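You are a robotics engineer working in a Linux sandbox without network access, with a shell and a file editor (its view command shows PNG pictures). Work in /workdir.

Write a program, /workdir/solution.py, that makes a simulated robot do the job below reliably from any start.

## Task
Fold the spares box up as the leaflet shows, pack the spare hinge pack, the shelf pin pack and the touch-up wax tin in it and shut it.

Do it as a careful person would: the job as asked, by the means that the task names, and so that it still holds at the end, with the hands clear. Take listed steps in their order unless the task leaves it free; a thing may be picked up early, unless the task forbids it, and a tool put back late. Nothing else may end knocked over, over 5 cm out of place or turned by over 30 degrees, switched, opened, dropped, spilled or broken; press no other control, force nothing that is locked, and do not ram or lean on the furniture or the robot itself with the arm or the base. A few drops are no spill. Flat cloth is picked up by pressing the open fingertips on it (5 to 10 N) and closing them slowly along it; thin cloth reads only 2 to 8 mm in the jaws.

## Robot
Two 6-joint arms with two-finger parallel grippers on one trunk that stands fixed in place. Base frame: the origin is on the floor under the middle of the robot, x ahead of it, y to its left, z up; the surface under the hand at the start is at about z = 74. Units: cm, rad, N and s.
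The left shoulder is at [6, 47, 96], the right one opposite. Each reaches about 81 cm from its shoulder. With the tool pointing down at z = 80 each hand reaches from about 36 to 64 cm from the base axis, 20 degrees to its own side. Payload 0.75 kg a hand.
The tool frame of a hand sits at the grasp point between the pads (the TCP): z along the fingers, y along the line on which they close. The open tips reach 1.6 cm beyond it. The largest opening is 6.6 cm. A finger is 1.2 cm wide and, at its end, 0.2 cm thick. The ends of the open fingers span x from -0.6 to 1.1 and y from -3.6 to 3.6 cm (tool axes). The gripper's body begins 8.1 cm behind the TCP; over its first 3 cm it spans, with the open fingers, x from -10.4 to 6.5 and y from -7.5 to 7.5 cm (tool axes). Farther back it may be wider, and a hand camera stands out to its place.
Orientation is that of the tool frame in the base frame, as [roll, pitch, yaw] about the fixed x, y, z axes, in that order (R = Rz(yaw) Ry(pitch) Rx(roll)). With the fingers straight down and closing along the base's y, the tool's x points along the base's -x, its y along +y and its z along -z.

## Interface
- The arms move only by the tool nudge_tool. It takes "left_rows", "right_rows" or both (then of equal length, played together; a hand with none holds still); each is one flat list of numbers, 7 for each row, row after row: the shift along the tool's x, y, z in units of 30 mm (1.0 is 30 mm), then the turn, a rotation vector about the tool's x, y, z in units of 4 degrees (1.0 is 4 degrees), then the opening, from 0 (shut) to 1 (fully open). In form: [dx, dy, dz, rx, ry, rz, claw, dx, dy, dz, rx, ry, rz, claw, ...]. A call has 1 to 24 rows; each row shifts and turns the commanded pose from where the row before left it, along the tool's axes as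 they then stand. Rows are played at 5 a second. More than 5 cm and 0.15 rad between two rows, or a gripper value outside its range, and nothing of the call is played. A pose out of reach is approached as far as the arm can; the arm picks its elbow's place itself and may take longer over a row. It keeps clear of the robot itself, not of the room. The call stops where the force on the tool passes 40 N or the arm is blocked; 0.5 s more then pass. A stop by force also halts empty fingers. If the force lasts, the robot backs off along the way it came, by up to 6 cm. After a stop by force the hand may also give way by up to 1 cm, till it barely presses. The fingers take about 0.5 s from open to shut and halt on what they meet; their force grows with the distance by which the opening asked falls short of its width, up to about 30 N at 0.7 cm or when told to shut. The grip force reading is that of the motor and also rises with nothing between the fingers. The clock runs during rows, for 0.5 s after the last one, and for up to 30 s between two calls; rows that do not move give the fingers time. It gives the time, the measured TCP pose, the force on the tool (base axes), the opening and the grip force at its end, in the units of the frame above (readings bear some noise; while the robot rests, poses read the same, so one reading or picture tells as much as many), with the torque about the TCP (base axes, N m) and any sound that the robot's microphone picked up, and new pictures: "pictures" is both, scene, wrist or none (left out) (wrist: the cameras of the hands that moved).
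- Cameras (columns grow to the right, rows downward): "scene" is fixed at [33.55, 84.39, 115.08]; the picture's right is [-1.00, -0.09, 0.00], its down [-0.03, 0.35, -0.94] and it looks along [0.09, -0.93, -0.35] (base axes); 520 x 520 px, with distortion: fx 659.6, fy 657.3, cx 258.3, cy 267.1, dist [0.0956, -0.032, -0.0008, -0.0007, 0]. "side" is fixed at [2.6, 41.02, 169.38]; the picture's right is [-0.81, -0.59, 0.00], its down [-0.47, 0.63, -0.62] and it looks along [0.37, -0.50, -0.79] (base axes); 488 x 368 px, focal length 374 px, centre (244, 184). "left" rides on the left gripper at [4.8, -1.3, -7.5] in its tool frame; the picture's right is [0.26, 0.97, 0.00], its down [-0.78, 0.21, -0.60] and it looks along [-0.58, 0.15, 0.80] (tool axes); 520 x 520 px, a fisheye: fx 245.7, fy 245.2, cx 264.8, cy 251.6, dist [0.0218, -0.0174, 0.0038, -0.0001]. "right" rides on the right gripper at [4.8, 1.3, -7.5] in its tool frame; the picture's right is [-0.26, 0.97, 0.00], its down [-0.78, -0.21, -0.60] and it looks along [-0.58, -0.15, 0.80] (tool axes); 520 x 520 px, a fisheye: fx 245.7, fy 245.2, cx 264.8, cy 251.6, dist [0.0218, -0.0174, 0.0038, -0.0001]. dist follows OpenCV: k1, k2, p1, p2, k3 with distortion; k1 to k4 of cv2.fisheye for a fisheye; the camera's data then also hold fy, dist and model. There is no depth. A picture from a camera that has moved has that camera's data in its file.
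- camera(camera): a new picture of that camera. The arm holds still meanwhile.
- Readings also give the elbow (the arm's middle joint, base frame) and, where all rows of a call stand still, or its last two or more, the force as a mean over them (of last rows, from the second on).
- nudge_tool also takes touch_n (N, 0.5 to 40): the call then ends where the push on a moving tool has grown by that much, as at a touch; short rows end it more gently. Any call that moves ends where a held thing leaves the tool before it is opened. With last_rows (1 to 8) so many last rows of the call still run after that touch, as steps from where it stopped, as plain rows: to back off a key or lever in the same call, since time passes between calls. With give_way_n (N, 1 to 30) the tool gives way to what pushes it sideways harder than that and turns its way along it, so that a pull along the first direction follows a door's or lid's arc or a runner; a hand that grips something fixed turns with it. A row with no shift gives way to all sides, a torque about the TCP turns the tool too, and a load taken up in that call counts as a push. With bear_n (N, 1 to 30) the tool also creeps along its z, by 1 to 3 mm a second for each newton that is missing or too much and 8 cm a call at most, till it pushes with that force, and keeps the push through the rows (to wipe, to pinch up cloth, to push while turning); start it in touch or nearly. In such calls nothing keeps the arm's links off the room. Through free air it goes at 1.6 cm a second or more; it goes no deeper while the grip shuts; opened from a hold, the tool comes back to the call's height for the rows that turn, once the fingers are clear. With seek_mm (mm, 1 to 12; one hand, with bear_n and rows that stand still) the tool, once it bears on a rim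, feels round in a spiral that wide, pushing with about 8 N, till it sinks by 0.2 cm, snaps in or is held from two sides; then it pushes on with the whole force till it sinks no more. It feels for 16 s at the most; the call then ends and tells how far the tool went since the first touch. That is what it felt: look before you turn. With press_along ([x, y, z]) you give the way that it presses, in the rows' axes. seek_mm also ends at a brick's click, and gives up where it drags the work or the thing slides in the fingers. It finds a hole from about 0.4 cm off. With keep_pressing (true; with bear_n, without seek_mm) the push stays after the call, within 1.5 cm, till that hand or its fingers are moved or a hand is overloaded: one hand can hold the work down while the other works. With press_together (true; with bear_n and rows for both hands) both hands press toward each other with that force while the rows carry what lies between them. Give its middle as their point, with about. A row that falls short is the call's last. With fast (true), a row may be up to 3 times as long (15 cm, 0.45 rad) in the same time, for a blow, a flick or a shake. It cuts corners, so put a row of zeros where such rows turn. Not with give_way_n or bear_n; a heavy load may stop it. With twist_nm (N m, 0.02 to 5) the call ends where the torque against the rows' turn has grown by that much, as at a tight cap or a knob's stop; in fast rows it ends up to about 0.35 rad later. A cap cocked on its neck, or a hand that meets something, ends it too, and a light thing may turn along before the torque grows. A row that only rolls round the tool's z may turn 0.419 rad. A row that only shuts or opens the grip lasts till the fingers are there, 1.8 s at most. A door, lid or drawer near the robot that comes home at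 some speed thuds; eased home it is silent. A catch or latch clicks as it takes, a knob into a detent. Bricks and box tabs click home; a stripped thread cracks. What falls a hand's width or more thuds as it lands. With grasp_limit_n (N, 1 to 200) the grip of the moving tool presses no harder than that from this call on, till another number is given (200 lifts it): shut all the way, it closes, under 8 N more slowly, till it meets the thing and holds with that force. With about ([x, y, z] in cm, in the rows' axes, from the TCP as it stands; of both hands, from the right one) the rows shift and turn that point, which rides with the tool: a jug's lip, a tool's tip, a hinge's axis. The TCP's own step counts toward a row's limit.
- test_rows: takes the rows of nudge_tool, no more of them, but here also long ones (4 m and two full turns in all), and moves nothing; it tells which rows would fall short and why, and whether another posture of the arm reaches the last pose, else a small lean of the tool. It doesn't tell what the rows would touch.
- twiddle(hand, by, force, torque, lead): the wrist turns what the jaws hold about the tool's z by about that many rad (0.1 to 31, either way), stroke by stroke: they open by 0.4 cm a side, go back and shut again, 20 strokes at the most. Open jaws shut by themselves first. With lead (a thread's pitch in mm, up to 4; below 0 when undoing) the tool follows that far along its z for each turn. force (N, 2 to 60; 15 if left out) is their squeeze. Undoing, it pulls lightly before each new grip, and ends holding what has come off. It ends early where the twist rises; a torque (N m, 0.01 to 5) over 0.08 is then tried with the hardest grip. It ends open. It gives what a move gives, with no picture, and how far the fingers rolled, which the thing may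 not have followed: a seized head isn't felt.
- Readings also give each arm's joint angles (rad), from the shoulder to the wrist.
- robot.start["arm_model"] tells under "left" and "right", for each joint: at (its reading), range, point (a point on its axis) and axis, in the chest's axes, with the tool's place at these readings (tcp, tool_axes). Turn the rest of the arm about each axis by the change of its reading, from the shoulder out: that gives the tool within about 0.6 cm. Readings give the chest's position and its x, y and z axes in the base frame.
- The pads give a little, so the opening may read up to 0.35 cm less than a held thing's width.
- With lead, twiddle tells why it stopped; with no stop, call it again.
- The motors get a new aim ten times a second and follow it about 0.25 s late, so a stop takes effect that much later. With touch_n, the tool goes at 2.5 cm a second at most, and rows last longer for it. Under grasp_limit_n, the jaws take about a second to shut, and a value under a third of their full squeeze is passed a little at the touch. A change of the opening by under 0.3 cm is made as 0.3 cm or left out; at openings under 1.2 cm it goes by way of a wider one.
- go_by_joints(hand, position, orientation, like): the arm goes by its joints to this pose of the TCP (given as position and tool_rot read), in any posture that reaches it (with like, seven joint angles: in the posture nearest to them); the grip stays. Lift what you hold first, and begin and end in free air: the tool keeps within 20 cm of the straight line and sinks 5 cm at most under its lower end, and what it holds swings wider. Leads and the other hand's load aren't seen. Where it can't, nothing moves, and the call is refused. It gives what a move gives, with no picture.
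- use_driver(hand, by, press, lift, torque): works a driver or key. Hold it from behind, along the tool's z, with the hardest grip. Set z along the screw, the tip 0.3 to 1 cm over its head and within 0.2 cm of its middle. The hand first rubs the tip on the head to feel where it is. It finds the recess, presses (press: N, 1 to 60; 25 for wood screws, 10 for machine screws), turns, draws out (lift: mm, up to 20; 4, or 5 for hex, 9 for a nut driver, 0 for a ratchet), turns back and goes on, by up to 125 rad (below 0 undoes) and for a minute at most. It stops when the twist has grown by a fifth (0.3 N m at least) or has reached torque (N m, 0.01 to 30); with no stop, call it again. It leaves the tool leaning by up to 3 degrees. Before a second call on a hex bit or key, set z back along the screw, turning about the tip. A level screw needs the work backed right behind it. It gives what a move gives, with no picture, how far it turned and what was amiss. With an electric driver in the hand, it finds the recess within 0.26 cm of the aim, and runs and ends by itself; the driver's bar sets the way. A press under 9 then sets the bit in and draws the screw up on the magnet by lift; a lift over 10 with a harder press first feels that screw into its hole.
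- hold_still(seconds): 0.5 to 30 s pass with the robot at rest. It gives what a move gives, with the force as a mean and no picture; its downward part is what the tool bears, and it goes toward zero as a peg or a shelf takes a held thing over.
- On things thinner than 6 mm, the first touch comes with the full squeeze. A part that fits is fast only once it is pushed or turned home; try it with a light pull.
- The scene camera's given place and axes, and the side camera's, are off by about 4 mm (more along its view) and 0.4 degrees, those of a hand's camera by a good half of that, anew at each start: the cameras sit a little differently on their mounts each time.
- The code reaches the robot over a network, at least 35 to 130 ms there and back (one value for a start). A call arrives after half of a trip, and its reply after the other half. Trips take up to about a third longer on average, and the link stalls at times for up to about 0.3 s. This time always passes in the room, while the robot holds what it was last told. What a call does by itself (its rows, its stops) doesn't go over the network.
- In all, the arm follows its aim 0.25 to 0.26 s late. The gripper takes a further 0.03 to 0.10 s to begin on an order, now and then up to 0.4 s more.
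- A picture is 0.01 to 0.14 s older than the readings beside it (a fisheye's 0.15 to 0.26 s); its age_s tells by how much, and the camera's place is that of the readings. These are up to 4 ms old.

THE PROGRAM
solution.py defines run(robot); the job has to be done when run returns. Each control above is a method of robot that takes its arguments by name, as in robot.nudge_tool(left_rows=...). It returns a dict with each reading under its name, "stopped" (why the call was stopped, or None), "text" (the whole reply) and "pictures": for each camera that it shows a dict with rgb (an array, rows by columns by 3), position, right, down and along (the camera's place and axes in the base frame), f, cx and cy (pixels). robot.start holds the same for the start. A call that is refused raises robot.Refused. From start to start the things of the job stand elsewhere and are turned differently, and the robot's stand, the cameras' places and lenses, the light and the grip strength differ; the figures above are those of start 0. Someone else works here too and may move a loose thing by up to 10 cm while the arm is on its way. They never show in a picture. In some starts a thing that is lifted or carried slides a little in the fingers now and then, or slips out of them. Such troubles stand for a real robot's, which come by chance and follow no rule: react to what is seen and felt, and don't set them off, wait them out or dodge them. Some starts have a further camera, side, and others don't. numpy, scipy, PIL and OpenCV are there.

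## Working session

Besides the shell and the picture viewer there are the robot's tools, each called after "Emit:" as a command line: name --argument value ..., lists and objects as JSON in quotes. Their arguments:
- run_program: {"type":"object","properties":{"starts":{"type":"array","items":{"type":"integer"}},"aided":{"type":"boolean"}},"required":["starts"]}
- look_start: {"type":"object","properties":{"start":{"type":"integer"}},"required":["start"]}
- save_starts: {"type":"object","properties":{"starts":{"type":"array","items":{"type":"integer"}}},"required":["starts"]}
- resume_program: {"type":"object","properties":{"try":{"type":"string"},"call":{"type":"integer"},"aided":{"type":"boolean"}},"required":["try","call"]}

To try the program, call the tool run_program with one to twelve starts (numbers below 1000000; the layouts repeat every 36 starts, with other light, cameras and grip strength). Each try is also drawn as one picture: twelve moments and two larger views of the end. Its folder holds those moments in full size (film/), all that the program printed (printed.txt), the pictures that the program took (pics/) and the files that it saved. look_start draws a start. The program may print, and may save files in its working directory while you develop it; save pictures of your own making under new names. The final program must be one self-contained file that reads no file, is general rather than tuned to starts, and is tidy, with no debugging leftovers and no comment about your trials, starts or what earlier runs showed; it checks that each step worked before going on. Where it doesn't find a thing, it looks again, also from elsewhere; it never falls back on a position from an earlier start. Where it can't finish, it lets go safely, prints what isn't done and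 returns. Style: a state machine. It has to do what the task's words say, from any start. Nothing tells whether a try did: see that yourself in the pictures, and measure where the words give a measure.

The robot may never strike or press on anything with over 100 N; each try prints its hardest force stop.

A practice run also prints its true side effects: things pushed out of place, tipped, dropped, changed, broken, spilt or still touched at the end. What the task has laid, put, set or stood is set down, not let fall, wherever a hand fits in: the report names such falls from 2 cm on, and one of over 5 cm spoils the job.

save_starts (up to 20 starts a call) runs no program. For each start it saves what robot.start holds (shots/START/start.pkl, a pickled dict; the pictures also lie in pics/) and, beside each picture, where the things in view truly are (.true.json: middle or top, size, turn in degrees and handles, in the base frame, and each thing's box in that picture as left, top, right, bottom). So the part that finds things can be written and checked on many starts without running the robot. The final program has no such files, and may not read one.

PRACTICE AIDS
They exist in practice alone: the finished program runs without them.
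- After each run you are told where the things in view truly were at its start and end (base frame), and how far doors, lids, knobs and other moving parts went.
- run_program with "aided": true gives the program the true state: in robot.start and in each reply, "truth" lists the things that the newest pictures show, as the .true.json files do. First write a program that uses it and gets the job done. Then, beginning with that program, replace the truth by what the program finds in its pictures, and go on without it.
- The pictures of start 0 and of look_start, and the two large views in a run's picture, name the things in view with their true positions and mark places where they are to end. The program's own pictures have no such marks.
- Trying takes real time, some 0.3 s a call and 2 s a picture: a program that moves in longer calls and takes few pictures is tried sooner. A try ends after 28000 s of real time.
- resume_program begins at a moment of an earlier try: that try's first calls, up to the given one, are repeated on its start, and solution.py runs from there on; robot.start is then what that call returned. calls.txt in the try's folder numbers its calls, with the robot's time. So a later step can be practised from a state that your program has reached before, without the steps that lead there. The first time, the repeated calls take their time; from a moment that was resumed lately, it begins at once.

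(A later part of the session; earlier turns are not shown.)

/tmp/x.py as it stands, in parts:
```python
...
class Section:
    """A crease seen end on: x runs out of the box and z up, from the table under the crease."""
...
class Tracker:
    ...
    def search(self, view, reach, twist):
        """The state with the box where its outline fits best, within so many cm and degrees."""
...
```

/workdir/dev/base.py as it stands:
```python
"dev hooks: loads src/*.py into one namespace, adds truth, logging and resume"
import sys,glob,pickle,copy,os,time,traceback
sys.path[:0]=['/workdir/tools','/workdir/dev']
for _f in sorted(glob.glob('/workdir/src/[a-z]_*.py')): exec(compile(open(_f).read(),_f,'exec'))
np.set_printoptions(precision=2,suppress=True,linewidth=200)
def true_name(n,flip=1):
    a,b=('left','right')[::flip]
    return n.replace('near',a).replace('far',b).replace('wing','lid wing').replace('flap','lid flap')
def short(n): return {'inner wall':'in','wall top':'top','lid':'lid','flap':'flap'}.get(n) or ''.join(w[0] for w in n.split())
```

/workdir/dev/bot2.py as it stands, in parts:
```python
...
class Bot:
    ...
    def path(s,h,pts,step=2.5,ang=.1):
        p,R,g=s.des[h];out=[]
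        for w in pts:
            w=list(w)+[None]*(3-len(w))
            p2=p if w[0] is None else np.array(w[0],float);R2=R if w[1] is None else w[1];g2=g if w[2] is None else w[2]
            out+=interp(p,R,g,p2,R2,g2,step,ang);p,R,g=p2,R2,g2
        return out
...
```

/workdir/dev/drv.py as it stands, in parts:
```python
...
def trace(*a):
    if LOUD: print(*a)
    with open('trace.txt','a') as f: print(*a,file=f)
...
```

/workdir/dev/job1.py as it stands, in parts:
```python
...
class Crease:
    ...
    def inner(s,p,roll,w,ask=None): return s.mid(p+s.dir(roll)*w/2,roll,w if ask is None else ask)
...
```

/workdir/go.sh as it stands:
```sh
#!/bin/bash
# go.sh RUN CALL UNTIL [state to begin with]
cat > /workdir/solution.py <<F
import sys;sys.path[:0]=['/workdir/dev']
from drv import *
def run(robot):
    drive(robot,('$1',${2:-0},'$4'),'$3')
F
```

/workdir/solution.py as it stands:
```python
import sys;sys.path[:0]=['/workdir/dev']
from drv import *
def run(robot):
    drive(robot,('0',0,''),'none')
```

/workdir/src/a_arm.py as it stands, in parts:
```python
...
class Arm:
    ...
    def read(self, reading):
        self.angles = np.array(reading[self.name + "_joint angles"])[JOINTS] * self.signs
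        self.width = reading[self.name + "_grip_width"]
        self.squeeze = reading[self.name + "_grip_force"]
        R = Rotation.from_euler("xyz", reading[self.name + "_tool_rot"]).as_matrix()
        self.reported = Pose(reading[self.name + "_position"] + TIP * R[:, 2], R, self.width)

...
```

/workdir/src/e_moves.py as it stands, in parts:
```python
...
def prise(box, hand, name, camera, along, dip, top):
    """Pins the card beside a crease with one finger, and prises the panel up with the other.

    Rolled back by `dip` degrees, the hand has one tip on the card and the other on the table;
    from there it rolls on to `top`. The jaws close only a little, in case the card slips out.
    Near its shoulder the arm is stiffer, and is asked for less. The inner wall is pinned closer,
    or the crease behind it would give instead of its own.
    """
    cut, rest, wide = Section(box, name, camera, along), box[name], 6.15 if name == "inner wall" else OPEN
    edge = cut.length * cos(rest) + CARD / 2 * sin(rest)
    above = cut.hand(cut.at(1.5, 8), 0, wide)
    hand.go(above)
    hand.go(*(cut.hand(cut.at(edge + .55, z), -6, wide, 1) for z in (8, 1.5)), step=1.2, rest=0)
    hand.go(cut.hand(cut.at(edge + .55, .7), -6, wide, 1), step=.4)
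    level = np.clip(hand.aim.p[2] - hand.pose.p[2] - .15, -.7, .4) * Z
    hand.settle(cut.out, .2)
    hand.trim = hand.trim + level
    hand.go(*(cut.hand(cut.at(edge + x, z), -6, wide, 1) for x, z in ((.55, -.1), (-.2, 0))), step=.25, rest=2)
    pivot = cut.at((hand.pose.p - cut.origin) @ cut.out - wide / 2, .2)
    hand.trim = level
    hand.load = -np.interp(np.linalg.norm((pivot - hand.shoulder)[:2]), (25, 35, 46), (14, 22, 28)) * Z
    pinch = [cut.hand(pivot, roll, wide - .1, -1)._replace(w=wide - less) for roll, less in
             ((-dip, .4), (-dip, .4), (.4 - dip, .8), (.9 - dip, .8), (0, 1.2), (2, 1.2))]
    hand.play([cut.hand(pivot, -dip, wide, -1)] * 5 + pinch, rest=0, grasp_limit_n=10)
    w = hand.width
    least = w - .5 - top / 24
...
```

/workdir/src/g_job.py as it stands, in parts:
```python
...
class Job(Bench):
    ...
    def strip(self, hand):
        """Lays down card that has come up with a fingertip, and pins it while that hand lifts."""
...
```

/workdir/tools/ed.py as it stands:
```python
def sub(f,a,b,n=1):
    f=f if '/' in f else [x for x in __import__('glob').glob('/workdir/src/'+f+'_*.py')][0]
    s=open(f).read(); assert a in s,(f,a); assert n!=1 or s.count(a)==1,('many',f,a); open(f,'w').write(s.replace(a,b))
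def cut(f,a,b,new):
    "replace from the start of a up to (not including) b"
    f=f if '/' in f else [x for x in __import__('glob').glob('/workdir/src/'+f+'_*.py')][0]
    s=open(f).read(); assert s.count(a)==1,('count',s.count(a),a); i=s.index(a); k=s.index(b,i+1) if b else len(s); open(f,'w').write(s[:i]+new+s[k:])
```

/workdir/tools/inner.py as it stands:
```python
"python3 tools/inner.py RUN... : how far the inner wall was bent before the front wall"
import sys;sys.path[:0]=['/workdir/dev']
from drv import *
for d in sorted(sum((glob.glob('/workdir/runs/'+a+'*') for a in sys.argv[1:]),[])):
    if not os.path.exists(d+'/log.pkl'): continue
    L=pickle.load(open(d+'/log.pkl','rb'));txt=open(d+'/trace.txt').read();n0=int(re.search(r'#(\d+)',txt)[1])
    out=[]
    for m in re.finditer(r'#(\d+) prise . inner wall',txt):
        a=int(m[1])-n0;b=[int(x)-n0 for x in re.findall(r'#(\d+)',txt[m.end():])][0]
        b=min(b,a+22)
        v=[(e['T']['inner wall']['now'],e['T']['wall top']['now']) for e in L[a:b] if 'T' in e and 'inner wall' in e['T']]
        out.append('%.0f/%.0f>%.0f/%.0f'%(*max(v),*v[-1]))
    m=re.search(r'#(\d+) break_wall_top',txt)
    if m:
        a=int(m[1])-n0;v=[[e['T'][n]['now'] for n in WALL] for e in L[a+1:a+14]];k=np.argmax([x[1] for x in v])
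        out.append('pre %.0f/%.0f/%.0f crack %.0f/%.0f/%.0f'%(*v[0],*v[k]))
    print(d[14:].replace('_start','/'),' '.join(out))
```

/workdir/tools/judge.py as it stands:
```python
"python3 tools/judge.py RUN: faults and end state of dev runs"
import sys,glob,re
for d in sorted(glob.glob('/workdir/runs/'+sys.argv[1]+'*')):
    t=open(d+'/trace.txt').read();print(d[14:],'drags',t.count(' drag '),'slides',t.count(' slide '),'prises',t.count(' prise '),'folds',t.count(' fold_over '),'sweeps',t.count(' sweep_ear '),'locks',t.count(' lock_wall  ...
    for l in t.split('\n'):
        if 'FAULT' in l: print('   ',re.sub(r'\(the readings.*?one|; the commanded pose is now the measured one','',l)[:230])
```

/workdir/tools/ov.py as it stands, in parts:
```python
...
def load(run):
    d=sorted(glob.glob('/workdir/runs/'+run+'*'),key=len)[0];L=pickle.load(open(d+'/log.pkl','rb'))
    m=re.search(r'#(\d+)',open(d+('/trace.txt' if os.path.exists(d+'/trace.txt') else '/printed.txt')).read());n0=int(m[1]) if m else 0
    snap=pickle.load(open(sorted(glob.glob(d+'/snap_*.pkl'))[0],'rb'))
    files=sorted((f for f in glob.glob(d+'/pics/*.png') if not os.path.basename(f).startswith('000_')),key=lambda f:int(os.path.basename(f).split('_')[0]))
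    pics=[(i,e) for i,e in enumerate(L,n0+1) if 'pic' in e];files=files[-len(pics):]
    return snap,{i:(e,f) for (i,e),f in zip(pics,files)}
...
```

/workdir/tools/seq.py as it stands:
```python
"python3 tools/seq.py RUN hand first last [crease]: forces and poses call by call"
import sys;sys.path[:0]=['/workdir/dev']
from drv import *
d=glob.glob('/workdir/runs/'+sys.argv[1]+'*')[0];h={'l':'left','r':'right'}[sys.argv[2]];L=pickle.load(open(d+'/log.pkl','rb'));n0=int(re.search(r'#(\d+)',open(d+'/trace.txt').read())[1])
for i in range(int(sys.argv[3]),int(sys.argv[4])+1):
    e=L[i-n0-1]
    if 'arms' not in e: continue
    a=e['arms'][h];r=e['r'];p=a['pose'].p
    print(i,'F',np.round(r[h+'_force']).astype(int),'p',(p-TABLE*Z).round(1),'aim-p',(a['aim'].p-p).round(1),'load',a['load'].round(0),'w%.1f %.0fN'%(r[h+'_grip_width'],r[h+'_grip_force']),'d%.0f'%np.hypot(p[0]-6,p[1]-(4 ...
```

```bash
cd /workdir && python3 tools/judge.py 125; python3 tools/inner.py 125; python3 tools/prises2.py 125; sed -n '/== crease_inner_wall/,/== ears/p;/== front_wall/,$p' runs/125_start157/trace.txt | cut -c1-210 | head -80
```

```text
125_start156 drags 0 slides 5 prises 10 folds 6 sweeps 4 locks 0
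    #178 FAULT stopped in row 10 (right hand): the force on the tool passed its limit at 40 N (the readings are from after the stop); the commanded pose is now the m ['sides:183', 'prise_up:150', 'perform:44', 'perform:230', 'prise:10
125_start157 drags 1 slides 3 prises 6 folds 2 sweeps 4 locks 4
    #483 FAULT the inner wall hasn't come down ['front_wall:245']
    #524 FAULT stopped in row 6 (right hand): the force on the tool passed its limit at 46 N (the readings are from after the stop); the commanded pose is now the me ['front_wall:252', 'perform:44', 'perform:230', 'lock_wall:246', 'go
    #566 FAULT stopped in row 6 (right hand): the force on the tool passed its limit at 41 N (the readings are from after the stop); the commanded pose is now the me ['front_wall:252', 'perform:44', 'perform:230', 'lock_wall:246', 'go
    #620 FAULT stopped in row 6 (right hand): the force on the tool passed its limit at 50 N (the readings are from after the stop); the commanded pose is now the me ['front_wall:252', 'perform:44', 'perform:230', 'lock_wall:246', 'go
    #694 FAULT can't make out the front wall ['front_wall:255', 'look:37', 'look:216']
    #780 FAULT stopped in row 12 (right hand): the force on the tool passed its limit at 47 N (the readings are from after the stop); the commanded pose is now the m ['front_wall:243', 'perform:44', 'perform:230', 'roll_wall_over:220'
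125_start158 drags 3 slides 5 prises 10 folds 5 sweeps 4 locks 0
    #684 FAULT no free way for the right hand to [41. 13. 83.] ['lid_flaps:284', 'prise_up:155', 'strip:134', '__enter__:141', 'holding:238', 'perform:44', 'perform:221', 'travel:141', 'route:136']
    #862 FAULT can't make out the lid ['tuck:367', 'look_at_lid:401', 'look:37', 'look:216']
125_start159 drags 1 slides 6 prises 14 folds 6 sweeps 4 locks 1
125_start160 drags 1 slides 3 prises 13 folds 5 sweeps 4 locks 0
    #796 FAULT stopped in row 8 (right hand): the held thing left the tool ['pack:318', 'stow:306', 'carry:481', 'play:260', 'play:376']
125_start161 drags 0 slides 7 prises 12 folds 6 sweeps 4 locks 0
125_start162 drags 0 slides 4 prises 10 folds 7 sweeps 4 locks 1
125_start163 drags 1 slides 6 prises 11 folds 7 sweeps 4 locks 1
    #526 FAULT stopped in row 1 (right hand): the force on the tool passed its limit at 40 N (the readings are from after the stop); the commanded pose is now the me ['back_wall:270', 'perform:44', 'perform:230', 'raise_back_wall:280'
125_start164 drags 2 slides 4 prises 14 folds 5 sweeps 4 locks 1
125_start165 drags 1 slides 8 prises 12 folds 6 sweeps 4 locks 0
125_start166 drags 1 slides 7 prises 11 folds 5 sweeps 4 locks 0
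125_start167 drags 1 slides 8 prises 10 folds 6 sweeps 4 locks 1
    #600 FAULT can't make out the far wing ['lid_flaps:288', 'fold_to:170', 'look:37', 'look:216']
125/156 53/6>22/-0 pre 36/1/24 crack 10/109/24
125/157 28/29>10/8 37/27>14/8 pre 32/12/15 crack 8/110/24
125/158 51/7>22/-0 pre 35/1/23 crack 14/110/19
125/159 52/7>21/-0 pre 37/1/23 crack 11/106/27
125/160 50/8>20/-2 61/7>28/0 pre 35/1/28 crack 12/104/29
125/161 23/34>8/10 27/37>9/11 pre 36/16/10 crack 16/108/17
125/162 32/26>12/7 pre 36/11/13 crack 15/108/19
125/163 37/21>13/5 pre 35/9/15 crack 12/109/21
125/164 50/8>19/-0 pre 34/1/22 crack 16/106/22
125/165 49/5>21/-0 pre 34/1/22 crack 14/101/28
125/166 19/37>6/11 26/36>9/16 pre 35/16/10 crack 15/109/16
125/167 41/17>17/4 pre 33/7/18 crack 15/108/20
126 lag [-0.48 -0.37 -0.21  0.07  0.37]
(-1, -0.2) 69 fail 0.04 stops 0 Fz/load 0.70 |F| p90 23
(-0.2, -0.1) 31 fail 0.10 stops 1 Fz/load 0.58 |F| p90 22
(-0.1, 0) 11 fail 0.09 stops 0 Fz/load 0.42 |F| p90 22
(0, 0.1) 3 fail 0.00 stops 0 Fz/load 0.50 |F| p90 19
(0.1, 0.25) 3 fail 0.67 stops 0 Fz/load 0.67 |F| p90 20
(0.25, 1) 9 fail 1.00 stops 0 Fz/load 0.76 |F| p90 23
stop 156 near side lag -0.15 d 44 load 28 |F| 22 before 18 call 2
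inner wall 11 fail 1.00 d [35. 39. 44.] Fz [17. 19. 21.] |F| [20. 23. 24.]
flap 21 fail 0.00 d [37. 40. 45.] Fz [18. 20. 22.] |F| [21. 23. 25.]
near side 20 fail 0.00 d [39. 42. 45.] Fz [18. 20. 22.] |F| [21. 24. 25.]
near wing 17 fail 0.06 d [37. 38. 40.] Fz [17. 19. 20.] |F| [20. 21. 28.]
far side 33 fail 0.18 d [46. 54. 56.] Fz [ 9. 11. 14.] |F| [17. 19. 20.]
far wing 23 fail 0.00 d [49. 52. 54.] Fz [ 9. 11. 13.] |F| [17. 19. 20.]
Fz (-9, 10) 14 fail 0.36
Fz (10, 15) 42 fail 0.02
Fz (15, 20) 41 fail 0.22
Fz (20, 25) 27 fail 0.11
Fz (25, 50) 1 fail 0.00
== crease_inner_wall #229 t=482 ns=90/89 nfe=-29/-29 nbe=-29/-29 fs=87/88 ffe=-14/-13 fbe=-30/-13 @34.5,-6.0,-6 e-0.4,0.1,0
#229 slide r [36. -6.  0.]
#242   look r 1p q0.78  @36.1,-6.1,-0 e-0.3,0.0,1
#242 prise r inner wall
#259 prise r inner wall
== ears #275 t=559 top=0/8 in=18/14 ns=90/90 nfe=-30/-29 nbe=-29/-29 fs=88/87 ffe=-14/-13 fbe=-30/-13 @36.4,-5.2,-0 e-0.3,-0.1,1
== front_wall #414 t=881 top=0/9 in=23/14? ns=91/90 nfe=87/85 nbe=85/86 fs=88/88? ffe=89/86 fbe=86/87 @39.8,-5.8,3 e-0.3,0.0,0
#414 press l
#423 lift_front_wall r
#435   look r 1p q0.74 fw=33/32 top=4/12 @39.7,-5.8,3 e-0.4,0.0,0
#435 break_wall_top r
#451   look r 2p q0.87 fw=19/18 in=18/13 @39.7,-5.7,3 e-0.4,0.0,0
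#451 roll_wall_over r
#458   look r 1p q0.87  @39.7,-5.7,3 e-0.4,0.0,0
#483 FAULT the inner wall hasn't come down ['front_wall:245']
== recover #483 t=1026 fw=55/52 top=58/35 in=50/78 ns=89/92 nfe=86/88 nbe=86/85 fs=88/88 ffe=87/86 fbe=87/87 @39.7,-5.7,3 e-0.4,0.0,0
#493   look l 1p q0.88  @39.8,-5.6,3 e-0.3,0.1,-0
== front_wall #493 t=1041 fw=53/52? top=57/35? in=57/78 ns=92/92 nfe=86/88 nbe=85/85 fs=89/88 ffe=87/86? fbe=86/87 @39.8,-5.6,3 e-0.3,0.1,-0
#493 press l
#500 roll_wall_over r
#515 lock_wall r
#521   look r 1p q0.59 fw=90/52 top=80/38 in=100/78 @39.9,-8.6,3 e-0.2,-2.9,-0
#524 FAULT stopped in row 6 (right hand): the force on the tool passed its limit at 46 N (the readings are from after the stop); the commanded pose is now the me ['front_wall:252', 'perform:44', 'perform:230', 
== recover #524 t=1094 fw=90/52 top=80/40 in=100/81 ns=92/91 nfe=90/90 nbe=85/85 fs=88/90 ffe=90/92 fbe=86/86 @39.9,-8.6,3 e-0.3,-3.0,-0
#534   look l 1p q0.86  @40.0,-5.9,3 e-0.3,-0.4,0
== front_wall #534 t=1109 fw=52/52? top=77/38? in=40/78 ns=92/91 nfe=91/88 nbe=81/85 fs=88/88 ffe=90/86 fbe=82/86 @40.0,-5.9,3 e-0.3,-0.4,0
#534 press l
#541 roll_wall_over r
#557 lock_wall r
#563   look r 1p q0.67 fw=89/52 top=80/38 in=100/78 @40.0,-8.3,4 e-0.3,-2.8,1
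#566 FAULT stopped in row 6 (right hand): the force on the tool passed its limit at 41 N (the readings are from after the stop); the commanded pose is now the me ['front_wall:252', 'perform:44', 'perform:230', 
== recover #566 t=1172 fw=89/52 top=80/40 in=100/81 ns=92/91 nfe=90/91 nbe=81/85 fs=88/90 ffe=90/92 fbe=82/86 @40.0,-8.3,4 e-0.4,-2.9,-0
#576   look l 1p q0.55  @40.3,-7.8,4 e-0.1,-2.4,-0
#608   look r 8p q0.47 in=100/78 @40.3,-7.8,4 e-0.1,-2.4,0
== front_wall #608 t=1289 fw=86/52? top=80/38? in=100/78 ns=91/91 nfe=90/88 nbe=81/85 fs=88/88 ffe=90/86 fbe=82/86 @40.3,-7.8,4 e-0.1,-2.4,0
#608 press l
#615 lock_wall r
#620 FAULT stopped in row 6 (right hand): the force on the tool passed its limit at 50 N (the readings are from after the stop); the commanded pose is now the me ['front_wall:252', 'perform:44', 'perform:230', 
== recover #620 t=1307 fw=86/52 top=80/40 in=100/82 ns=91/91 nfe=90/88 nbe=81/85 fs=89/90 ffe=90/92 fbe=82/86 @40.4,-8.1,4 e-0.1,-2.9,-0
#636   look l 3p q0.88  @40.3,-5.2,4 e-0.2,0.0,0
== front_wall #636 t=1372 fw=48/52? top=78/38? in=40/78 ns=92/91 nfe=90/88? nbe=84/85 fs=88/88 ffe=90/86 fbe=84/86 @40.3,-5.2,4 e-0.2,0.0,0
#636 press l
#642   look l 1p q0.81  @40.3,-5.2,4 e-0.2,0.0,0
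#647 roll_wall_over r
#662 lock_wall r
#672   look r 2p q0.75 fw=90/52 top=80/38 in=100/78 @40.2,-5.2,4 e-0.3,-0.1,0
#694   look r 4p q0.60 fw=72/35 @40.4,-5.0,5 e-0.4,-0.1,0
#694 FAULT can't make out the front wall ['front_wall:255', 'look:37', 'look:216']
== recover #694 t=1527 fw=72/35 top=64/37 in=80/78 ns=89/88 nfe=90/85 nbe=85/85 fs=87/85 ffe=89/86 fbe=86/86 @40.4,-5.0,5 e-0.4,-0.1,0
#703   look l 1p q0.79  @40.5,-4.9,5 e-0.3,-0.0,0
#734   look r 8p q0.80 fw=57/35? @40.6,-4.9,5 e-0.2,0.0,0
#764   look r 8p q0.88 in=63/78 @40.6,-4.9,5 e-0.2,0.0,0
== front_wall #764 t=1806 fw=41/35 top=46/37 in=63/78 ns=88/88 nfe=87/85 nbe=85/85 fs=86/85 ffe=87/86 fbe=86/86 @40.6,-4.9,5 e-0.2,0.0,0
#764 press l
#771 roll_wall_over r
#777   look r 1p q0.89  @40.5,-4.9,5 e-0.3,-0.0,0
#780 FAULT stopped in row 12 (right hand): the force on the tool passed its limit at 47 N (the readings are from after the stop); the commanded pose is now the m ['front_wall:243', 'perform:44', 'perform:230', 
== recover #780 t=1834 fw=40/35 top=45/43 in=65/84 ns=88/91 nfe=87/91 nbe=85/85 fs=86/90 ffe=87/94 fbe=86/86 @40.5,-4.9,5 e-0.5,-0.2,-1
== give_up #786 t=1843 fw=40/37 top=45/38 in=65/78 ns=88/91 nfe=87/87 nbe=85/85 fs=86/88 ffe=87/86 fbe=86/86 @40.5,-4.9,5 e-0.5,-0.2,-1
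END fw=40/37 top=45/38 in=65/78 ns=88/91 nfe=87/87 nbe=85/85? fs=86/88? ffe=87/86 fbe=86/86? @40.5,-4.9,5 e-0.5,-0.2,-1 788 125
```

```bash
cd /workdir && python3 tools/seq.py 125_start157 r 436 523 "front wall" "wall top" "inner wall" | cut -c1-130; echo; grep -n "roll_wall\|break_wall" runs/125_start161/trace.txt runs/125_start156/trace.txt
```

```text
436 F [3 2 4] p [ 40.3 -22.    9.1] aim-p [0.4 0.  0.6] load [0. 0. 0.] w5.0 0N d42 32 12 15 
437 F [2 1 4] p [ 40.3 -22.    9.1] aim-p [0.4 0.  0.6] load [0. 0. 0.] w5.0 0N d42 32 12 15 
439 F [-4 -2  3] p [ 40.3 -22.2   9. ] aim-p [0.3 0.2 0.7] load [0. 0. 0.] w5.0 0N d42 32 12 15 
440 F [-7 -5  3] p [ 40.3 -17.9   3.4] aim-p [0.1 0.2 0.3] load [0. 0. 0.] w0.4 33N d45 44 24 12 
441 F [-10 -12   7] p [ 40.3 -19.3   1.8] aim-p [0.2 0.3 0.4] load [0. 0. 0.] w0.2 33N d44 18 88 10 
442 F [-11 -13  11] p [ 40.5 -19.4   1.2] aim-p [0.  0.1 0.3] load [-0. -0. -3.] w0.3 33N d44 8 108 24 
443 F [-8 -9  9] p [ 40.5 -19.4   1.2] aim-p [-0.   0.1  0.3] load [-0. -0. -3.] w0.3 33N d44 8 110 24 
444 F [ 9  8 -6] p [ 40.2 -19.4   2.2] aim-p [0.4 0.1 0.5] load [0. 0. 0.] w5.0 0N d44 18 64 13 
445 F [ 1  2 -7] p [ 40.4 -18.4   9.4] aim-p [0.1 0.1 0.6] load [0. 0. 0.] w6.6 0N d45 18 64 13 
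446 F [ 1  1 -6] p [ 40.4 -18.4   9.5] aim-p [0.1 0.1 0.5] load [0. 0. 0.] w6.6 0N d45 18 64 13 
448 F [2 0 3] p [ 31.1 -12.7  10.2] aim-p [0.2 0.  0.6] load [0. 0. 0.] w6.6 0N d43 18 64 13 
449 F [ 1 -1  2] p [ 28.7 -11.3  10.3] aim-p [0.2 0.1 0.7] load [0. 0. 0.] w6.6 0N d42 18 64 13 
450 F [ 1 -2  2] p [ 28.7 -11.3  10.3] aim-p [0.2 0.1 0.7] load [0. 0. 0.] w6.6 0N d42 18 64 13 
452 F [ 4  4 -4] p [ 38.  -16.7   9.9] aim-p [ 0.1 -0.1  0.3] load [0. 0. 0.] w6.6 0N d44 18 64 13 
453 F [12  9 -3] p [ 40.2 -18.2   9.5] aim-p [ 0.2 -0.   0.5] load [0. 0. 0.] w6.6 0N d45 18 64 13 
454 F [10  8 -3] p [ 40.2 -18.2   9.5] aim-p [ 0.2 -0.   0.5] load [0. 0. 0.] w6.6 0N d45 18 64 13 
456 F [ 2  1 -7] p [40.3 -8.2 17.1] aim-p [ 0.1 -0.1  0.3] load [0. 0. 0.] w6.6 0N d52 18 64 13 
457 F [ 1  0 -5] p [40.3 -8.1 17.3] aim-p [ 0.  -0.2  0.2] load [0. 0. 0.] w6.6 0N d52 18 64 13 
459 F [1 1 3] p [ 40.3 -18.3   9.7] aim-p [0.2 0.1 0.3] load [0. 0. 0.] w6.6 0N d45 18 64 13 
460 F [-2 -1  2] p [ 40.3 -18.4   9.6] aim-p [0.2 0.2 0.4] load [0. 0. 0.] w6.6 0N d45 18 64 13 
461 F [10  6 -6] p [ 40.3 -17.5   2.8] aim-p [0.2 0.2 0.4] load [0. 0. 0.] w6.6 0N d45 18 64 13 
462 F [-8 -8  5] p [ 40.3 -13.2   6.1] aim-p [-0.2  1.1  0.8] load [0. 0. 0.] w6.6 1N d48 71 64 13 
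463 F [-1 -8  5] p [ 40.6 -14.5   5.2] aim-p [-0.4  1.6  1. ] load [0. 0. 0.] w5.7 32N d47 52 73 28 
464 F [-8 -8  2] p [ 40.5 -13.3   4.9] aim-p [-0.4  0.6  0.6] load [0. 0. 0.] w5.7 31N d48 65 77 31 
465 F [-8 -9  2] p [ 40.5 -13.    4.2] aim-p [-0.4  0.2  0.4] load [-0. -0. -2.] w4.8 31N d48 77 8 113 
466 F [-2 -2 27] p [ 40.6 -12.7   3.8] aim-p [-0.4 -0.3 -1.3] load [-0. -0. -2.] w4.6 32N d49 80 6 118 
467 F [ 0  1 26] p [ 40.8 -12.5   2.1] aim-p [-0.6 -0.5 -1.4] load [0. 0. 0.] w4.1 32N d49 82 6 120 
468 F [-7 -5 30] p [ 40.8 -12.4   2. ] aim-p [-0.6 -0.6 -1.3] load [0. 0. 0.] w4.0 33N d49 82 5 122 
469 F [-7 -8 32] p [ 40.8 -12.4   1.7] aim-p [-0.6 -0.6 -1. ] load [0. 0. 0.] w4.0 32N d49 84 6 123 
470 F [-5 -5 20] p [ 40.6 -12.8   0.2] aim-p [-0.4 -0.3  0.6] load [0. 0. 0.] w3.1 10N d49 88 30 117 
471 F [12 11  6] p [ 40.7 -12.8   0.3] aim-p [-0.5 -0.5  0.5] load [0. 0. 0.] w3.0 27N d49 88 28 121 
472 F [12 13  2] p [ 40.6 -13.    0.3] aim-p [-0.3 -1.   0.5] load [0. 0. 0.] w2.8 28N d49 89 27 125 
473 F [7 9 3] p [ 40.6 -13.2   0.3] aim-p [-0.3 -0.8  0.5] load [0. 0. 0.] w2.2 33N d48 90 32 128 
474 F [-2  0 20] p [ 40.4 -13.3   0.3] aim-p [-0.1 -0.6  0.5] load [0. 0. 0.] w2.2 33N d48 90 30 130 
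475 F [-6 -3 20] p [ 40.2 -13.4   0.2] aim-p [ 0.  -0.6  0.5] load [0. 0. 0.] w2.2 33N d48 90 31 130 
476 F [-4 -2 23] p [ 40.2 -13.4   0.2] aim-p [ 0.1 -0.6  0.5] load [0. 0. 0.] w2.2 33N d48 90 31 130 
477 F [-9 -7 23] p [ 40.1 -13.4   0.2] aim-p [ 0.1 -0.5  0.5] load [0. 0. 0.] w2.1 33N d48 90 31 130 
478 F [-10  -7  26] p [ 40.1 -13.5   0.2] aim-p [ 0.1 -0.5  0.5] load [0. 0. 0.] w2.1 33N d48 90 31 130 
479 F [-12  -8  23] p [ 40.1 -13.5   0.3] aim-p [ 0.1 -0.5  0.5] load [0. 0. 0.] w2.1 32N d48 90 31 130 
480 F [-12  -9  22] p [ 40.2 -13.5   0.3] aim-p [ 0.1 -0.5  0.5] load [0. 0. 0.] w2.1 33N d48 90 31 130 
481 F [-12  -8  22] p [ 40.1 -13.5   0.2] aim-p [ 0.1 -0.5  0.5] load [0. 0. 0.] w2.1 33N d48 90 31 130 
482 F [-4 -4  0] p [ 40.1 -13.6   0.3] aim-p [ 0.2 -0.3  0.5] load [0. 0. 0.] w6.6 0N d48 57 35 78 
483 F [ 0  0 -6] p [ 40.3 -14.    8.2] aim-p [-0.1  0.1  0.5] load [0. 0. 0.] w6.6 0N d48 52 35 78 
484 F [ 2  2 -8] p [ 40.3 -14.    8.4] aim-p [-0.1  0.   0.4] load [0. 0. 0.] w6.6 0N d48 52 35 78 
485 F [ 2  2 -6] p [ 40.3 -14.   15.4] aim-p [-0.   0.   0.4] load [0. 0. 0.] w6.6 0N d48 52 35 78 
486 F [1 1 4] p [ 40.2 -14.   15.1] aim-p [0. 0. 0.] load [0. 0. 0.] w6.6 0N d48 52 35 78 
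487 F [2 0 3] p [ 40.1 -14.1  15. ] aim-p [0.1 0.1 0.1] load [0. 0. 0.] w6.6 0N d47 52 35 78 
488 F [1 0 3] p [ 40.1 -14.1  14.9] aim-p [0.1 0.1 0.2] load [0. 0. 0.] w6.6 0N d47 52 35 78 
489 F [1 0 3] p [ 40.1 -14.1  14.9] aim-p [0.1 0.1 0.2] load [0. 0. 0.] w6.6 0N d47 52 35 78 
490 F [9 3 1] p [ 30.2 -40.   22.1] aim-p [-0.2 -0.  -0.1] load [0. 0. 0.] w6.6 0N d25 52 35 78 
491 F [8 2 0] p [ 30.2 -40.   22.2] aim-p [-0.2 -0.  -0.2] load [0. 0. 0.] w6.6 0N d25 52 35 78 
492 F [ 8  3 -1] p [ 30.1 -40.   22.1] aim-p [-0.1 -0.  -0.1] load [0. 0. 0.] w6.6 0N d25 52 35 78 
494 F [ 4  2 -1] p [ 30.1 -40.   22.1] aim-p [-0.1  0.  -0.1] load [0. 0. 0.] w6.6 0N d25 52 35 78 
495 F [5 2 0] p [ 30.  -40.1  22.1] aim-p [-0.   0.1 -0.1] load [0. 0. 0.] w6.6 0N d25 52 35 78 
497 F [ 4  2 -1] p [ 30.  -40.1  22.1] aim-p [-0.   0.1 -0.1] load [0. 0. 0.] w6.6 0N d25 52 35 78 
498 F [4 1 0] p [ 30.  -40.1  22.1] aim-p [-0.   0.1 -0.1] load [0. 0. 0.] w6.6 0N d25 52 35 78 
499 F [ 4  2 -1] p [ 30.  -40.1  22.1] aim-p [-0.   0.1 -0.1] load [0. 0. 0.] w6.6 0N d25 52 35 78 
500 F [4 2 0] p [ 30.  -40.1  22.1] aim-p [-0.   0.1 -0.1] load [0. 0. 0.] w6.6 0N d25 52 35 78 
501 F [-9 -5  2] p [ 40.3 -18.6  11.3] aim-p [ 0.1 -0.2  0.1] load [0. 0. 0.] w6.6 0N d45 52 35 78 
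502 F [-8 -5  2] p [ 40.4 -18.6  11.2] aim-p [ 0.  -0.3  0.2] load [0. 0. 0.] w6.6 0N d45 52 35 78 
504 F [-5 -1 -2] p [ 40.4 -18.6  11.2] aim-p [ 0.  -0.3  0.2] load [0. 0. 0.] w6.6 0N d45 52 35 78 
505 F [-6 -5  4] p [ 40.2 -12.5   6.7] aim-p [-0.1  0.5  0.2] load [0. 0. 0.] w6.6 0N d49 81 38 78 
506 F [2 0 5] p [ 40.2 -13.2   6. ] aim-p [-0.1  0.3  0.1] load [0. 0. 0.] w4.2 0N d48 84 38 78 
507 F [-9 -8  2] p [ 40.3 -13.1   5.2] aim-p [-0.2  0.4  0.2] load [0. 0. 0.] w3.9 1N d48 82 37 78 
508 F [ -9 -10   3] p [ 40.4 -13.1   4.4] aim-p [-0.3  0.3  0.2] load [-0. -0. -2.] w3.3 1N d48 85 44 84 
509 F [0 0 4] p [ 40.2 -13.2   2.4] aim-p [-0.1  0.2  0.1] load [-0. -0. -2.] w3.1 1N d48 88 54 98 
510 F [1 3 4] p [ 40.1 -13.1   0.7] aim-p [-0.   0.1  0. ] load [0. 0. 0.] w3.1 1N d48 88 56 101 
511 F [10 10 -6] p [ 40.1 -13.3   0.6] aim-p [0.1 0.  0.1] load [0. 0. 0.] w2.1 1N d48 89 57 109 
512 F [11 11 -2] p [ 40.2 -13.8   0.5] aim-p [-0.  -0.1  0.2] load [0. 0. 0.] w0.8 33N d48 90 62 117 
513 F [10 10 -2] p [ 40.2 -13.8   0.5] aim-p [-0.  -0.1  0.2] load [0. 0. 0.] w0.8 33N d48 90 62 117 
514 F [ 9  9 -6] p [ 40.2 -13.9   0.6] aim-p [-0.  -0.1  0.2] load [0. 0. 0.] w2.5 1N d48 90 61 110 
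515 F [ 0  0 -8] p [ 40.1 -14.    8.6] aim-p [0.  0.  0.2] load [0. 0. 0.] w2.5 0N d47 52 38 78 
516 F [ 3  2 -6] p [ 40.2 -13.9   9. ] aim-p [-0. -0.  0.] load [0. 0. 0.] w5.0 0N d48 52 38 78 
517 F [ 0  1 -5] p [ 40.3 -13.9   9.1] aim-p [-0.1 -0.1 -0.1] load [0. 0. 0.] w5.0 0N d48 52 38 78 
519 F [ 9 10  0] p [40.2 -8.2 17.5] aim-p [ 0.1 -0.1 -0. ] load [0. 0. 0.] w6.6 0N d52 52 38 78 
520 F [ 9 11 -1] p [40.2 -8.2 17.4] aim-p [ 0.2 -0.   0. ] load [0. 0. 0.] w6.6 0N d52 52 38 78 
522 F [0 1 3] p [ 40.2 -16.9   8.9] aim-p [0.1 0.1 0.1] load [0. 0. 0.] w5.0 0N d46 52 38 78 
523 F [0 1 3] p [ 40.1 -17.    8.9] aim-p [0.1 0.1 0.1] load [0. 0. 0.] w5.0 0N d45 52 38 78 

runs/125_start161/trace.txt:45:#437 break_wall_top r
runs/125_start161/trace.txt:47:#455 roll_wall_over r
runs/125_start156/trace.txt:49:#421 break_wall_top r
runs/125_start156/trace.txt:51:#433 roll_wall_over r
```

```bash
cd /workdir && cat > tools/inner2.py <<'E'
"first prise of the inner wall: geometry against outcome"
import sys;sys.path[:0]=['/workdir/dev']
from drv import *
R=[]
for d in sorted(sum((glob.glob('/workdir/runs/'+a+'*') for a in sys.argv[1:]),[])):
    if not os.path.exists(d+'/log.pkl'): continue
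    L=pickle.load(open(d+'/log.pkl','rb'));txt=open(d+'/trace.txt').read();n0=int(re.search(r'#(\d+)',txt)[1])
    for m in re.finditer(r'#(\d+) prise (.) inner wall',txt):
        a=int(m[1])-n0;h={'l':'left','r':'right'}[m[2]]
        E=[e for e in L[a:a+22] if 'arms' in e];k=[i for i,e in enumerate(E) if e['arms'][h]['load'][2]<-5]
        if len(k)<2 or E[k[0]-1]['T']['inner wall']['now']>3 or E[k[0]-1]['T']['wall top']['now']>3: continue
        k=k[0];o=[]
        for e in E[k-1:k+2]:
            t=e['T']['spares box'];y=np.radians(t['yaw']);v=np.array([-np.sin(y),np.cos(y),0]);P=e['arms'][h]['pose'];w=e['r'][h+'_grip_width']
            ax=P.R[:,1]*np.sign(P.R[:,1]@v);pin=P.p+ax*w/2
            o.append('w%.2f pin%.2f z%.2f Fv%3.0f Fz%3.0f sq%2.0f'%(w,(pin-t['centre'])@v+19.55,pin[2]-TABLE,np.array(e['r'][h+'_force'])@v,e['r'][h+'_force'][2],e['r'][h+'_grip_force']))
        T=E[k+1]['T'];T0=E[k]['T'];R.append((T['wall top']['now']-T['inner wall']['now'],d[-3:].strip('t'),' | '.join(o),'%.0f/%.0f %.0f/%.0f'%(T0['inner wall']['now'],T0['wall top']['now'],T['inner wall']['now'],T['wall top']['now'])))
for r in sorted(R): print(r[1],r[2],r[3])
E
python3 tools/inner2.py 098 105 109 120 122 123 124 125
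```

```text
156 w6.25 pin5.66 z0.68 Fv-11 Fz 12 sq 3 | w5.44 pin5.59 z0.37 Fv -4 Fz 22 sq11 | w5.13 pin5.56 z0.41 Fv-10 Fz 25 sq10 4/1 53/6
149 w6.59 pin6.47 z0.63 Fv-16 Fz 24 sq 0 | w6.09 pin6.41 z0.29 Fv-10 Fz 27 sq 8 | w5.50 pin6.48 z0.38 Fv -8 Fz 24 sq 9 2/3 55/9
159 w6.33 pin5.37 z0.63 Fv-11 Fz 16 sq 4 | w5.50 pin5.20 z0.30 Fv -4 Fz 18 sq11 | w5.15 pin5.22 z0.42 Fv -7 Fz 22 sq10 4/1 52/7
102 w6.59 pin6.14 z0.70 Fv-12 Fz 19 sq 3 | w6.09 pin6.03 z0.31 Fv-10 Fz 28 sq 8 | w5.52 pin5.97 z0.35 Fv -9 Fz 24 sq 8 2/3 54/10
158 w6.40 pin5.04 z0.61 Fv-11 Fz 14 sq 3 | w5.52 pin4.97 z0.31 Fv -2 Fz 18 sq 9 | w5.16 pin5.00 z0.45 Fv -7 Fz 23 sq 8 4/1 51/7
165 w6.33 pin5.81 z0.64 Fv-14 Fz 17 sq 3 | w5.31 pin5.54 z0.26 Fv -3 Fz 19 sq 8 | w4.77 pin5.31 z0.47 Fv-13 Fz 22 sq10 4/0 49/5
139 w6.59 pin6.44 z0.65 Fv-12 Fz 24 sq 1 | w5.89 pin6.55 z0.26 Fv -6 Fz 26 sq 9 | w5.12 pin6.12 z0.42 Fv -9 Fz 24 sq 9 2/3 52/8
107 w6.57 pin6.06 z0.64 Fv-14 Fz 20 sq 4 | w6.00 pin6.00 z0.33 Fv -8 Fz 24 sq 9 | w5.46 pin5.99 z0.43 Fv-11 Fz 24 sq 9 2/3 53/9
143 w6.61 pin5.70 z0.62 Fv-16 Fz 18 sq 1 | w5.80 pin5.62 z0.27 Fv -7 Fz 26 sq 8 | w5.12 pin5.44 z0.45 Fv-13 Fz 25 sq10 2/3 52/8
148 w6.21 pin5.11 z0.45 Fv-14 Fz 12 sq 4 | w5.44 pin5.00 z0.24 Fv -4 Fz 19 sq 8 | w5.12 pin5.03 z0.30 Fv-11 Fz 24 sq 7 4/1 51/7
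118 w6.60 pin5.89 z0.67 Fv-16 Fz 28 sq 0 | w6.00 pin6.02 z0.33 Fv -9 Fz 28 sq 8 | w5.48 pin6.07 z0.32 Fv-10 Fz 26 sq 7 2/3 53/10
160 w6.26 pin5.41 z0.56 Fv-16 Fz 15 sq 4 | w5.50 pin5.22 z0.27 Fv -5 Fz 19 sq 9 | w5.16 pin5.28 z0.42 Fv -8 Fz 22 sq 8 4/1 50/8
147 w6.50 pin6.17 z0.57 Fv -9 Fz 15 sq 4 | w6.14 pin6.12 z0.24 Fv -7 Fz 24 sq 8 | w5.11 pin5.48 z0.43 Fv-14 Fz 24 sq 7 2/3 51/9
164 w6.38 pin5.33 z0.55 Fv-13 Fz 13 sq 3 | w5.43 pin5.28 z0.23 Fv -2 Fz 17 sq 9 | w5.13 pin5.40 z0.37 Fv -9 Fz 20 sq 9 3/1 50/8
154 w6.61 pin5.91 z0.71 Fv-15 Fz 19 sq 0 | w5.77 pin5.89 z0.32 Fv -5 Fz 21 sq 8 | w5.19 pin5.72 z0.44 Fv-13 Fz 22 sq 8 2/3 50/9
106 w6.61 pin5.92 z0.61 Fv-14 Fz 21 sq 2 | w6.19 pin6.03 z0.33 Fv -9 Fz 26 sq 9 | w5.18 pin5.42 z0.51 Fv-12 Fz 21 sq 7 2/3 51/10
119 w6.60 pin5.41 z0.60 Fv-14 Fz 21 sq 1 | w5.81 pin5.50 z0.26 Fv -5 Fz 24 sq 9 | w5.13 pin5.22 z0.51 Fv-10 Fz 24 sq 9 2/3 50/10
105 w6.53 pin5.98 z0.67 Fv-12 Fz 13 sq 3 | w6.02 pin5.85 z0.29 Fv -6 Fz 22 sq 9 | w5.16 pin5.45 z0.43 Fv-13 Fz 23 sq 9 2/3 50/10
103 w6.59 pin6.40 z0.57 Fv-11 Fz 22 sq 0 | w5.89 pin6.50 z0.28 Fv -5 Fz 27 sq 8 | w5.14 pin6.15 z0.43 Fv -9 Fz 25 sq 8 2/3 49/10
134 w6.61 pin5.48 z0.59 Fv-16 Fz 22 sq 1 | w5.92 pin5.49 z0.31 Fv -6 Fz 22 sq 8 | w5.02 pin4.97 z0.51 Fv-14 Fz 24 sq 8 2/3 49/9
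115 w6.48 pin5.82 z0.62 Fv-13 Fz 15 sq 4 | w5.78 pin5.80 z0.29 Fv -8 Fz 24 sq 9 | w5.13 pin5.52 z0.46 Fv-14 Fz 25 sq 9 2/3 49/10
135 w6.60 pin5.70 z0.64 Fv-13 Fz 14 sq 4 | w5.88 pin5.51 z0.23 Fv -4 Fz 21 sq10 | w5.13 pin5.23 z0.47 Fv-12 Fz 22 sq 9 2/3 49/10
153 w6.60 pin5.75 z0.64 Fv-14 Fz 19 sq 0 | w5.90 pin5.84 z0.28 Fv -5 Fz 23 sq 9 | w5.23 pin5.60 z0.46 Fv -7 Fz 23 sq 7 2/3 50/11
110 w6.60 pin6.06 z0.65 Fv-11 Fz 12 sq 0 | w6.04 pin6.08 z0.30 Fv -5 Fz 23 sq 9 | w5.24 pin5.71 z0.40 Fv-10 Fz 23 sq 6 2/3 50/11
133 w6.59 pin5.42 z0.57 Fv-13 Fz 16 sq 0 | w5.92 pin5.42 z0.25 Fv -6 Fz 23 sq 9 | w5.18 pin5.01 z0.39 Fv-12 Fz 22 sq 8 2/3 49/10
144 w6.60 pin5.87 z0.60 Fv-15 Fz 20 sq 0 | w5.95 pin5.89 z0.31 Fv -6 Fz 23 sq 9 | w5.15 pin5.45 z0.51 Fv-10 Fz 22 sq 9 2/3 48/11
108 w6.60 pin5.83 z0.55 Fv-14 Fz 19 sq 0 | w6.03 pin5.95 z0.23 Fv -7 Fz 24 sq 9 | w5.17 pin5.46 z0.43 Fv-14 Fz 23 sq 9 2/3 48/11
138 w6.59 pin6.04 z0.70 Fv -9 Fz 11 sq 0 | w6.11 pin6.00 z0.27 Fv -6 Fz 21 sq10 | w5.15 pin5.38 z0.46 Fv-12 Fz 23 sq 8 2/3 48/10
101 w6.59 pin6.41 z0.68 Fv-14 Fz 21 sq 0 | w6.19 pin6.34 z0.38 Fv -9 Fz 25 sq 9 | w5.26 pin5.92 z0.49 Fv-14 Fz 23 sq 7 2/3 49/12
113 w6.60 pin6.43 z0.76 Fv-10 Fz 14 sq 1 | w5.92 pin6.38 z0.32 Fv -4 Fz 24 sq 9 | w5.16 pin6.07 z0.45 Fv-11 Fz 24 sq 9 2/3 48/11
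98 w6.61 pin5.30 z0.62 Fv-14 Fz 24 sq 2 | w5.89 pin5.31 z0.33 Fv -4 Fz 21 sq 8 | w5.16 pin4.87 z0.45 Fv-11 Fz 24 sq 7 2/3 48/11
137 w6.59 pin6.12 z0.68 Fv-13 Fz 16 sq 0 | w5.85 pin6.10 z0.34 Fv -7 Fz 20 sq10 | w5.14 pin5.87 z0.48 Fv-14 Fz 20 sq 9 2/3 47/11
141 w6.53 pin5.88 z0.70 Fv-12 Fz 16 sq 3 | w5.96 pin5.88 z0.32 Fv -6 Fz 22 sq 8 | w5.39 pin5.75 z0.47 Fv-11 Fz 24 sq 8 2/3 48/12
116 w6.53 pin6.06 z0.69 Fv-11 Fz 11 sq 3 | w6.03 pin5.95 z0.31 Fv -4 Fz 18 sq 8 | w5.04 pin5.27 z0.48 Fv-12 Fz 20 sq 7 2/3 47/11
146 w6.59 pin6.27 z0.64 Fv-12 Fz 16 sq 0 | w6.23 pin6.28 z0.28 Fv -7 Fz 25 sq10 | w5.17 pin5.61 z0.36 Fv-13 Fz 25 sq 9 2/3 47/12
142 w6.60 pin5.81 z0.68 Fv-14 Fz 19 sq 1 | w5.98 pin5.86 z0.33 Fv -8 Fz 25 sq 8 | w5.16 pin5.31 z0.46 Fv-12 Fz 24 sq 7 2/3 48/12
151 w6.51 pin5.85 z0.53 Fv-14 Fz 15 sq 4 | w5.83 pin5.72 z0.25 Fv -6 Fz 21 sq 9 | w5.15 pin5.45 z0.43 Fv-10 Fz 23 sq 9 2/3 47/12
155 w6.59 pin5.54 z0.55 Fv-13 Fz 17 sq 1 | w5.94 pin5.55 z0.28 Fv -5 Fz 21 sq 9 | w5.12 pin5.12 z0.46 Fv -7 Fz 20 sq10 2/3 47/12
99 w6.60 pin5.85 z0.61 Fv-12 Fz 14 sq 0 | w6.23 pin5.91 z0.29 Fv -5 Fz 23 sq 8 | w5.19 pin5.30 z0.44 Fv -2 Fz 21 sq 7 2/3 47/13
154 w6.61 pin6.00 z0.69 Fv-15 Fz 21 sq 0 | w5.80 pin6.01 z0.38 Fv -6 Fz 23 sq 9 | w5.22 pin5.68 z0.42 Fv-15 Fz 22 sq 9 2/3 46/13
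132 w6.59 pin5.83 z0.70 Fv -7 Fz 12 sq 1 | w6.01 pin5.75 z0.22 Fv -4 Fz 24 sq 8 | w5.21 pin5.36 z0.41 Fv -5 Fz 24 sq 8 2/3 46/13
97 w6.60 pin5.68 z0.74 Fv-10 Fz 13 sq 0 | w6.15 pin5.60 z0.27 Fv -6 Fz 23 sq 9 | w5.13 pin4.91 z0.51 Fv -9 Fz 23 sq 7 2/3 44/14
96 w6.60 pin6.32 z0.80 Fv -5 Fz  6 sq 0 | w6.47 pin6.24 z0.30 Fv -4 Fz 21 sq 8 | w5.30 pin5.61 z0.53 Fv-11 Fz 20 sq 5 2/3 46/15
104 w6.60 pin6.41 z0.63 Fv -6 Fz  5 sq 1 | w6.26 pin6.34 z0.24 Fv -6 Fz 22 sq 8 | w5.18 pin5.61 z0.41 Fv-12 Fz 20 sq 8 2/3 44/15
152 w6.46 pin5.72 z0.70 Fv-11 Fz 10 sq 2 | w5.98 pin5.65 z0.34 Fv -5 Fz 20 sq 8 | w5.19 pin5.29 z0.53 Fv-13 Fz 22 sq 8 2/3 43/15
114 w6.48 pin5.95 z0.60 Fv-11 Fz 14 sq 3 | w6.15 pin5.82 z0.21 Fv -6 Fz 20 sq 8 | w5.22 pin5.30 z0.36 Fv-14 Fz 22 sq 9 2/3 42/17
167 w6.35 pin5.84 z0.69 Fv -8 Fz  7 sq 2 | w5.78 pin5.82 z0.32 Fv -2 Fz 20 sq 8 | w5.24 pin5.64 z0.43 Fv -7 Fz 22 sq 9 2/3 41/17
117 w6.59 pin5.90 z0.51 Fv-17 Fz 18 sq 0 | w5.79 pin5.80 z0.22 Fv -2 Fz 14 sq10 | w5.22 pin5.60 z0.37 Fv-11 Fz 20 sq10 2/3 41/18
112 w6.50 pin5.74 z0.57 Fv-12 Fz 12 sq 3 | w5.99 pin5.69 z0.24 Fv -4 Fz 21 sq 8 | w5.26 pin5.41 z0.43 Fv-15 Fz 24 sq 7 2/3 41/19
163 w6.29 pin5.61 z0.74 Fv -9 Fz  9 sq 1 | w5.90 pin5.66 z0.34 Fv -5 Fz 21 sq 9 | w5.28 pin5.31 z0.51 Fv-10 Fz 21 sq 9 2/3 37/21
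100 w6.59 pin6.10 z0.68 Fv-12 Fz 18 sq 0 | w5.94 pin6.14 z0.30 Fv -5 Fz 21 sq 8 | w4.63 pin5.29 z0.72 Fv  6 Fz -3 sq 0 2/3 19/3
148 w6.59 pin5.52 z0.52 Fv-14 Fz 17 sq 0 | w5.95 pin5.57 z0.17 Fv -7 Fz 22 sq 8 | w4.54 pin4.65 z0.64 Fv  0 Fz  0 sq 0 2/3 18/4
140 w6.60 pin6.40 z0.72 Fv -6 Fz  7 sq 0 | w6.31 pin6.34 z0.31 Fv -3 Fz 21 sq 8 | w5.25 pin5.71 z0.50 Fv -9 Fz 22 sq 8 2/3 34/23
162 w6.33 pin5.70 z0.70 Fv -5 Fz  6 sq 1 | w5.91 pin5.75 z0.28 Fv -3 Fz 19 sq 9 | w5.31 pin5.38 z0.42 Fv-10 Fz 22 sq 9 2/3 32/26
157 w6.04 pin5.67 z0.62 Fv-11 Fz  8 sq 2 | w5.71 pin5.53 z0.27 Fv -4 Fz 17 sq 8 | w5.30 pin5.45 z0.36 Fv-11 Fz 20 sq 9 2/3 28/29
145 w6.59 pin6.37 z0.76 Fv -2 Fz  4 sq 0 | w6.40 pin6.20 z0.22 Fv -3 Fz 17 sq10 | w3.67 pin5.40 z0.37 Fv -9 Fz  6 sq 0 2/3 -1/4
136 w6.40 pin6.84 z1.11 Fv -2 Fz  3 sq 0 | w6.28 pin6.75 z0.33 Fv -3 Fz 15 sq 9 | w3.76 pin5.99 z0.56 Fv -8 Fz  5 sq 0 2/3 -1/7
161 w6.31 pin5.70 z0.56 Fv -6 Fz  4 sq 0 | w6.16 pin5.87 z0.18 Fv -4 Fz 17 sq 8 | w5.36 pin5.38 z0.38 Fv-12 Fz 19 sq 8 2/3 23/34
109 w6.40 pin5.97 z0.78 Fv -2 Fz  3 sq 0 | w6.11 pin5.76 z0.19 Fv -2 Fz 17 sq 9 | w5.38 pin5.32 z0.37 Fv -6 Fz 18 sq 9 2/3 22/35
150 w6.50 pin6.16 z0.88 Fv -6 Fz  2 sq 0 | w6.21 pin5.91 z0.25 Fv -5 Fz 18 sq10 | w5.36 pin5.36 z0.41 Fv-14 Fz 19 sq 9 2/3 21/36
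111 w6.61 pin6.58 z0.63 Fv -6 Fz  4 sq 1 | w6.48 pin6.57 z0.22 Fv -2 Fz 17 sq 9 | w5.36 pin5.71 z0.40 Fv-10 Fz 19 sq 8 2/3 19/36
166 w6.30 pin6.11 z0.65 Fv -6 Fz  5 sq 0 | w6.21 pin6.10 z0.27 Fv -5 Fz 19 sq 9 | w5.38 pin5.51 z0.45 Fv-11 Fz 21 sq 8 2/3 19/37
148 w6.59 pin5.70 z0.53 Fv-13 Fz 11 sq 1 | w6.18 pin5.80 z0.22 Fv -5 Fz 18 sq 8 | w5.38 pin5.27 z0.39 Fv-17 Fz 22 sq 8 2/3 16/41
```

```bash
cd /workdir && PYTHONPATH=tools python3 - <<'E'
from ed import *
sub('e','''    Near its shoulder the arm is stiffer, and is asked for less. The inner wall is pinned closer,
    or the crease behind it would give instead of its own.
    """
    cut, rest, wide = Section(box, name, camera, along), box[name], 6.15 if name == "inner wall" else OPEN
''','''    Near its shoulder the arm is stiffer, and is asked for less. The inner wall has to be pinned on
    the narrow wall top, or the crease behind that gives instead; so the outer finger first nudges
    its edge, and the opening measures the way from there.
    """
    cut, rest = Section(box, name, camera, along), box[name]
    wide, nudge = (cut.length + .35, .9) if name == "inner wall" else (OPEN, .2)
''')
sub('e','for x, z in ((.55, -.1), (-.2, 0))), step=.25, rest=2)','for x, z in ((.55, -.1), (-nudge, 0))), step=.25, rest=2)')
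E
for s in 157 161 162 166 163 156; do grep -m1 "prise . inner" runs/125_start$s/trace.txt; ls runs/125_start$s | grep crease_inner; done; ./go.sh 125_start157 229 ears crease_inner_wall; cat > tools/rr.sh <<'E'
#!/bin/bash
# short report of the newest resumed inner-wall prise
cd /workdir; d=$(ls runs | tail -1); python3 tools/inner2.py $d; python3 tools/inner.py $d
E
chmod +x tools/rr.sh
```

```text
#242 prise r inner wall
snap_0229_crease_inner_wall.pkl
#219 prise r inner wall
snap_0219_crease_inner_wall.pkl
#210 prise r inner wall
snap_0210_crease_inner_wall.pkl
#254 prise r inner wall
snap_0254_crease_inner_wall.pkl
#232 prise r inner wall
snap_0232_crease_inner_wall.pkl
#216 prise r inner wall
snap_0216_crease_inner_wall.pkl
```

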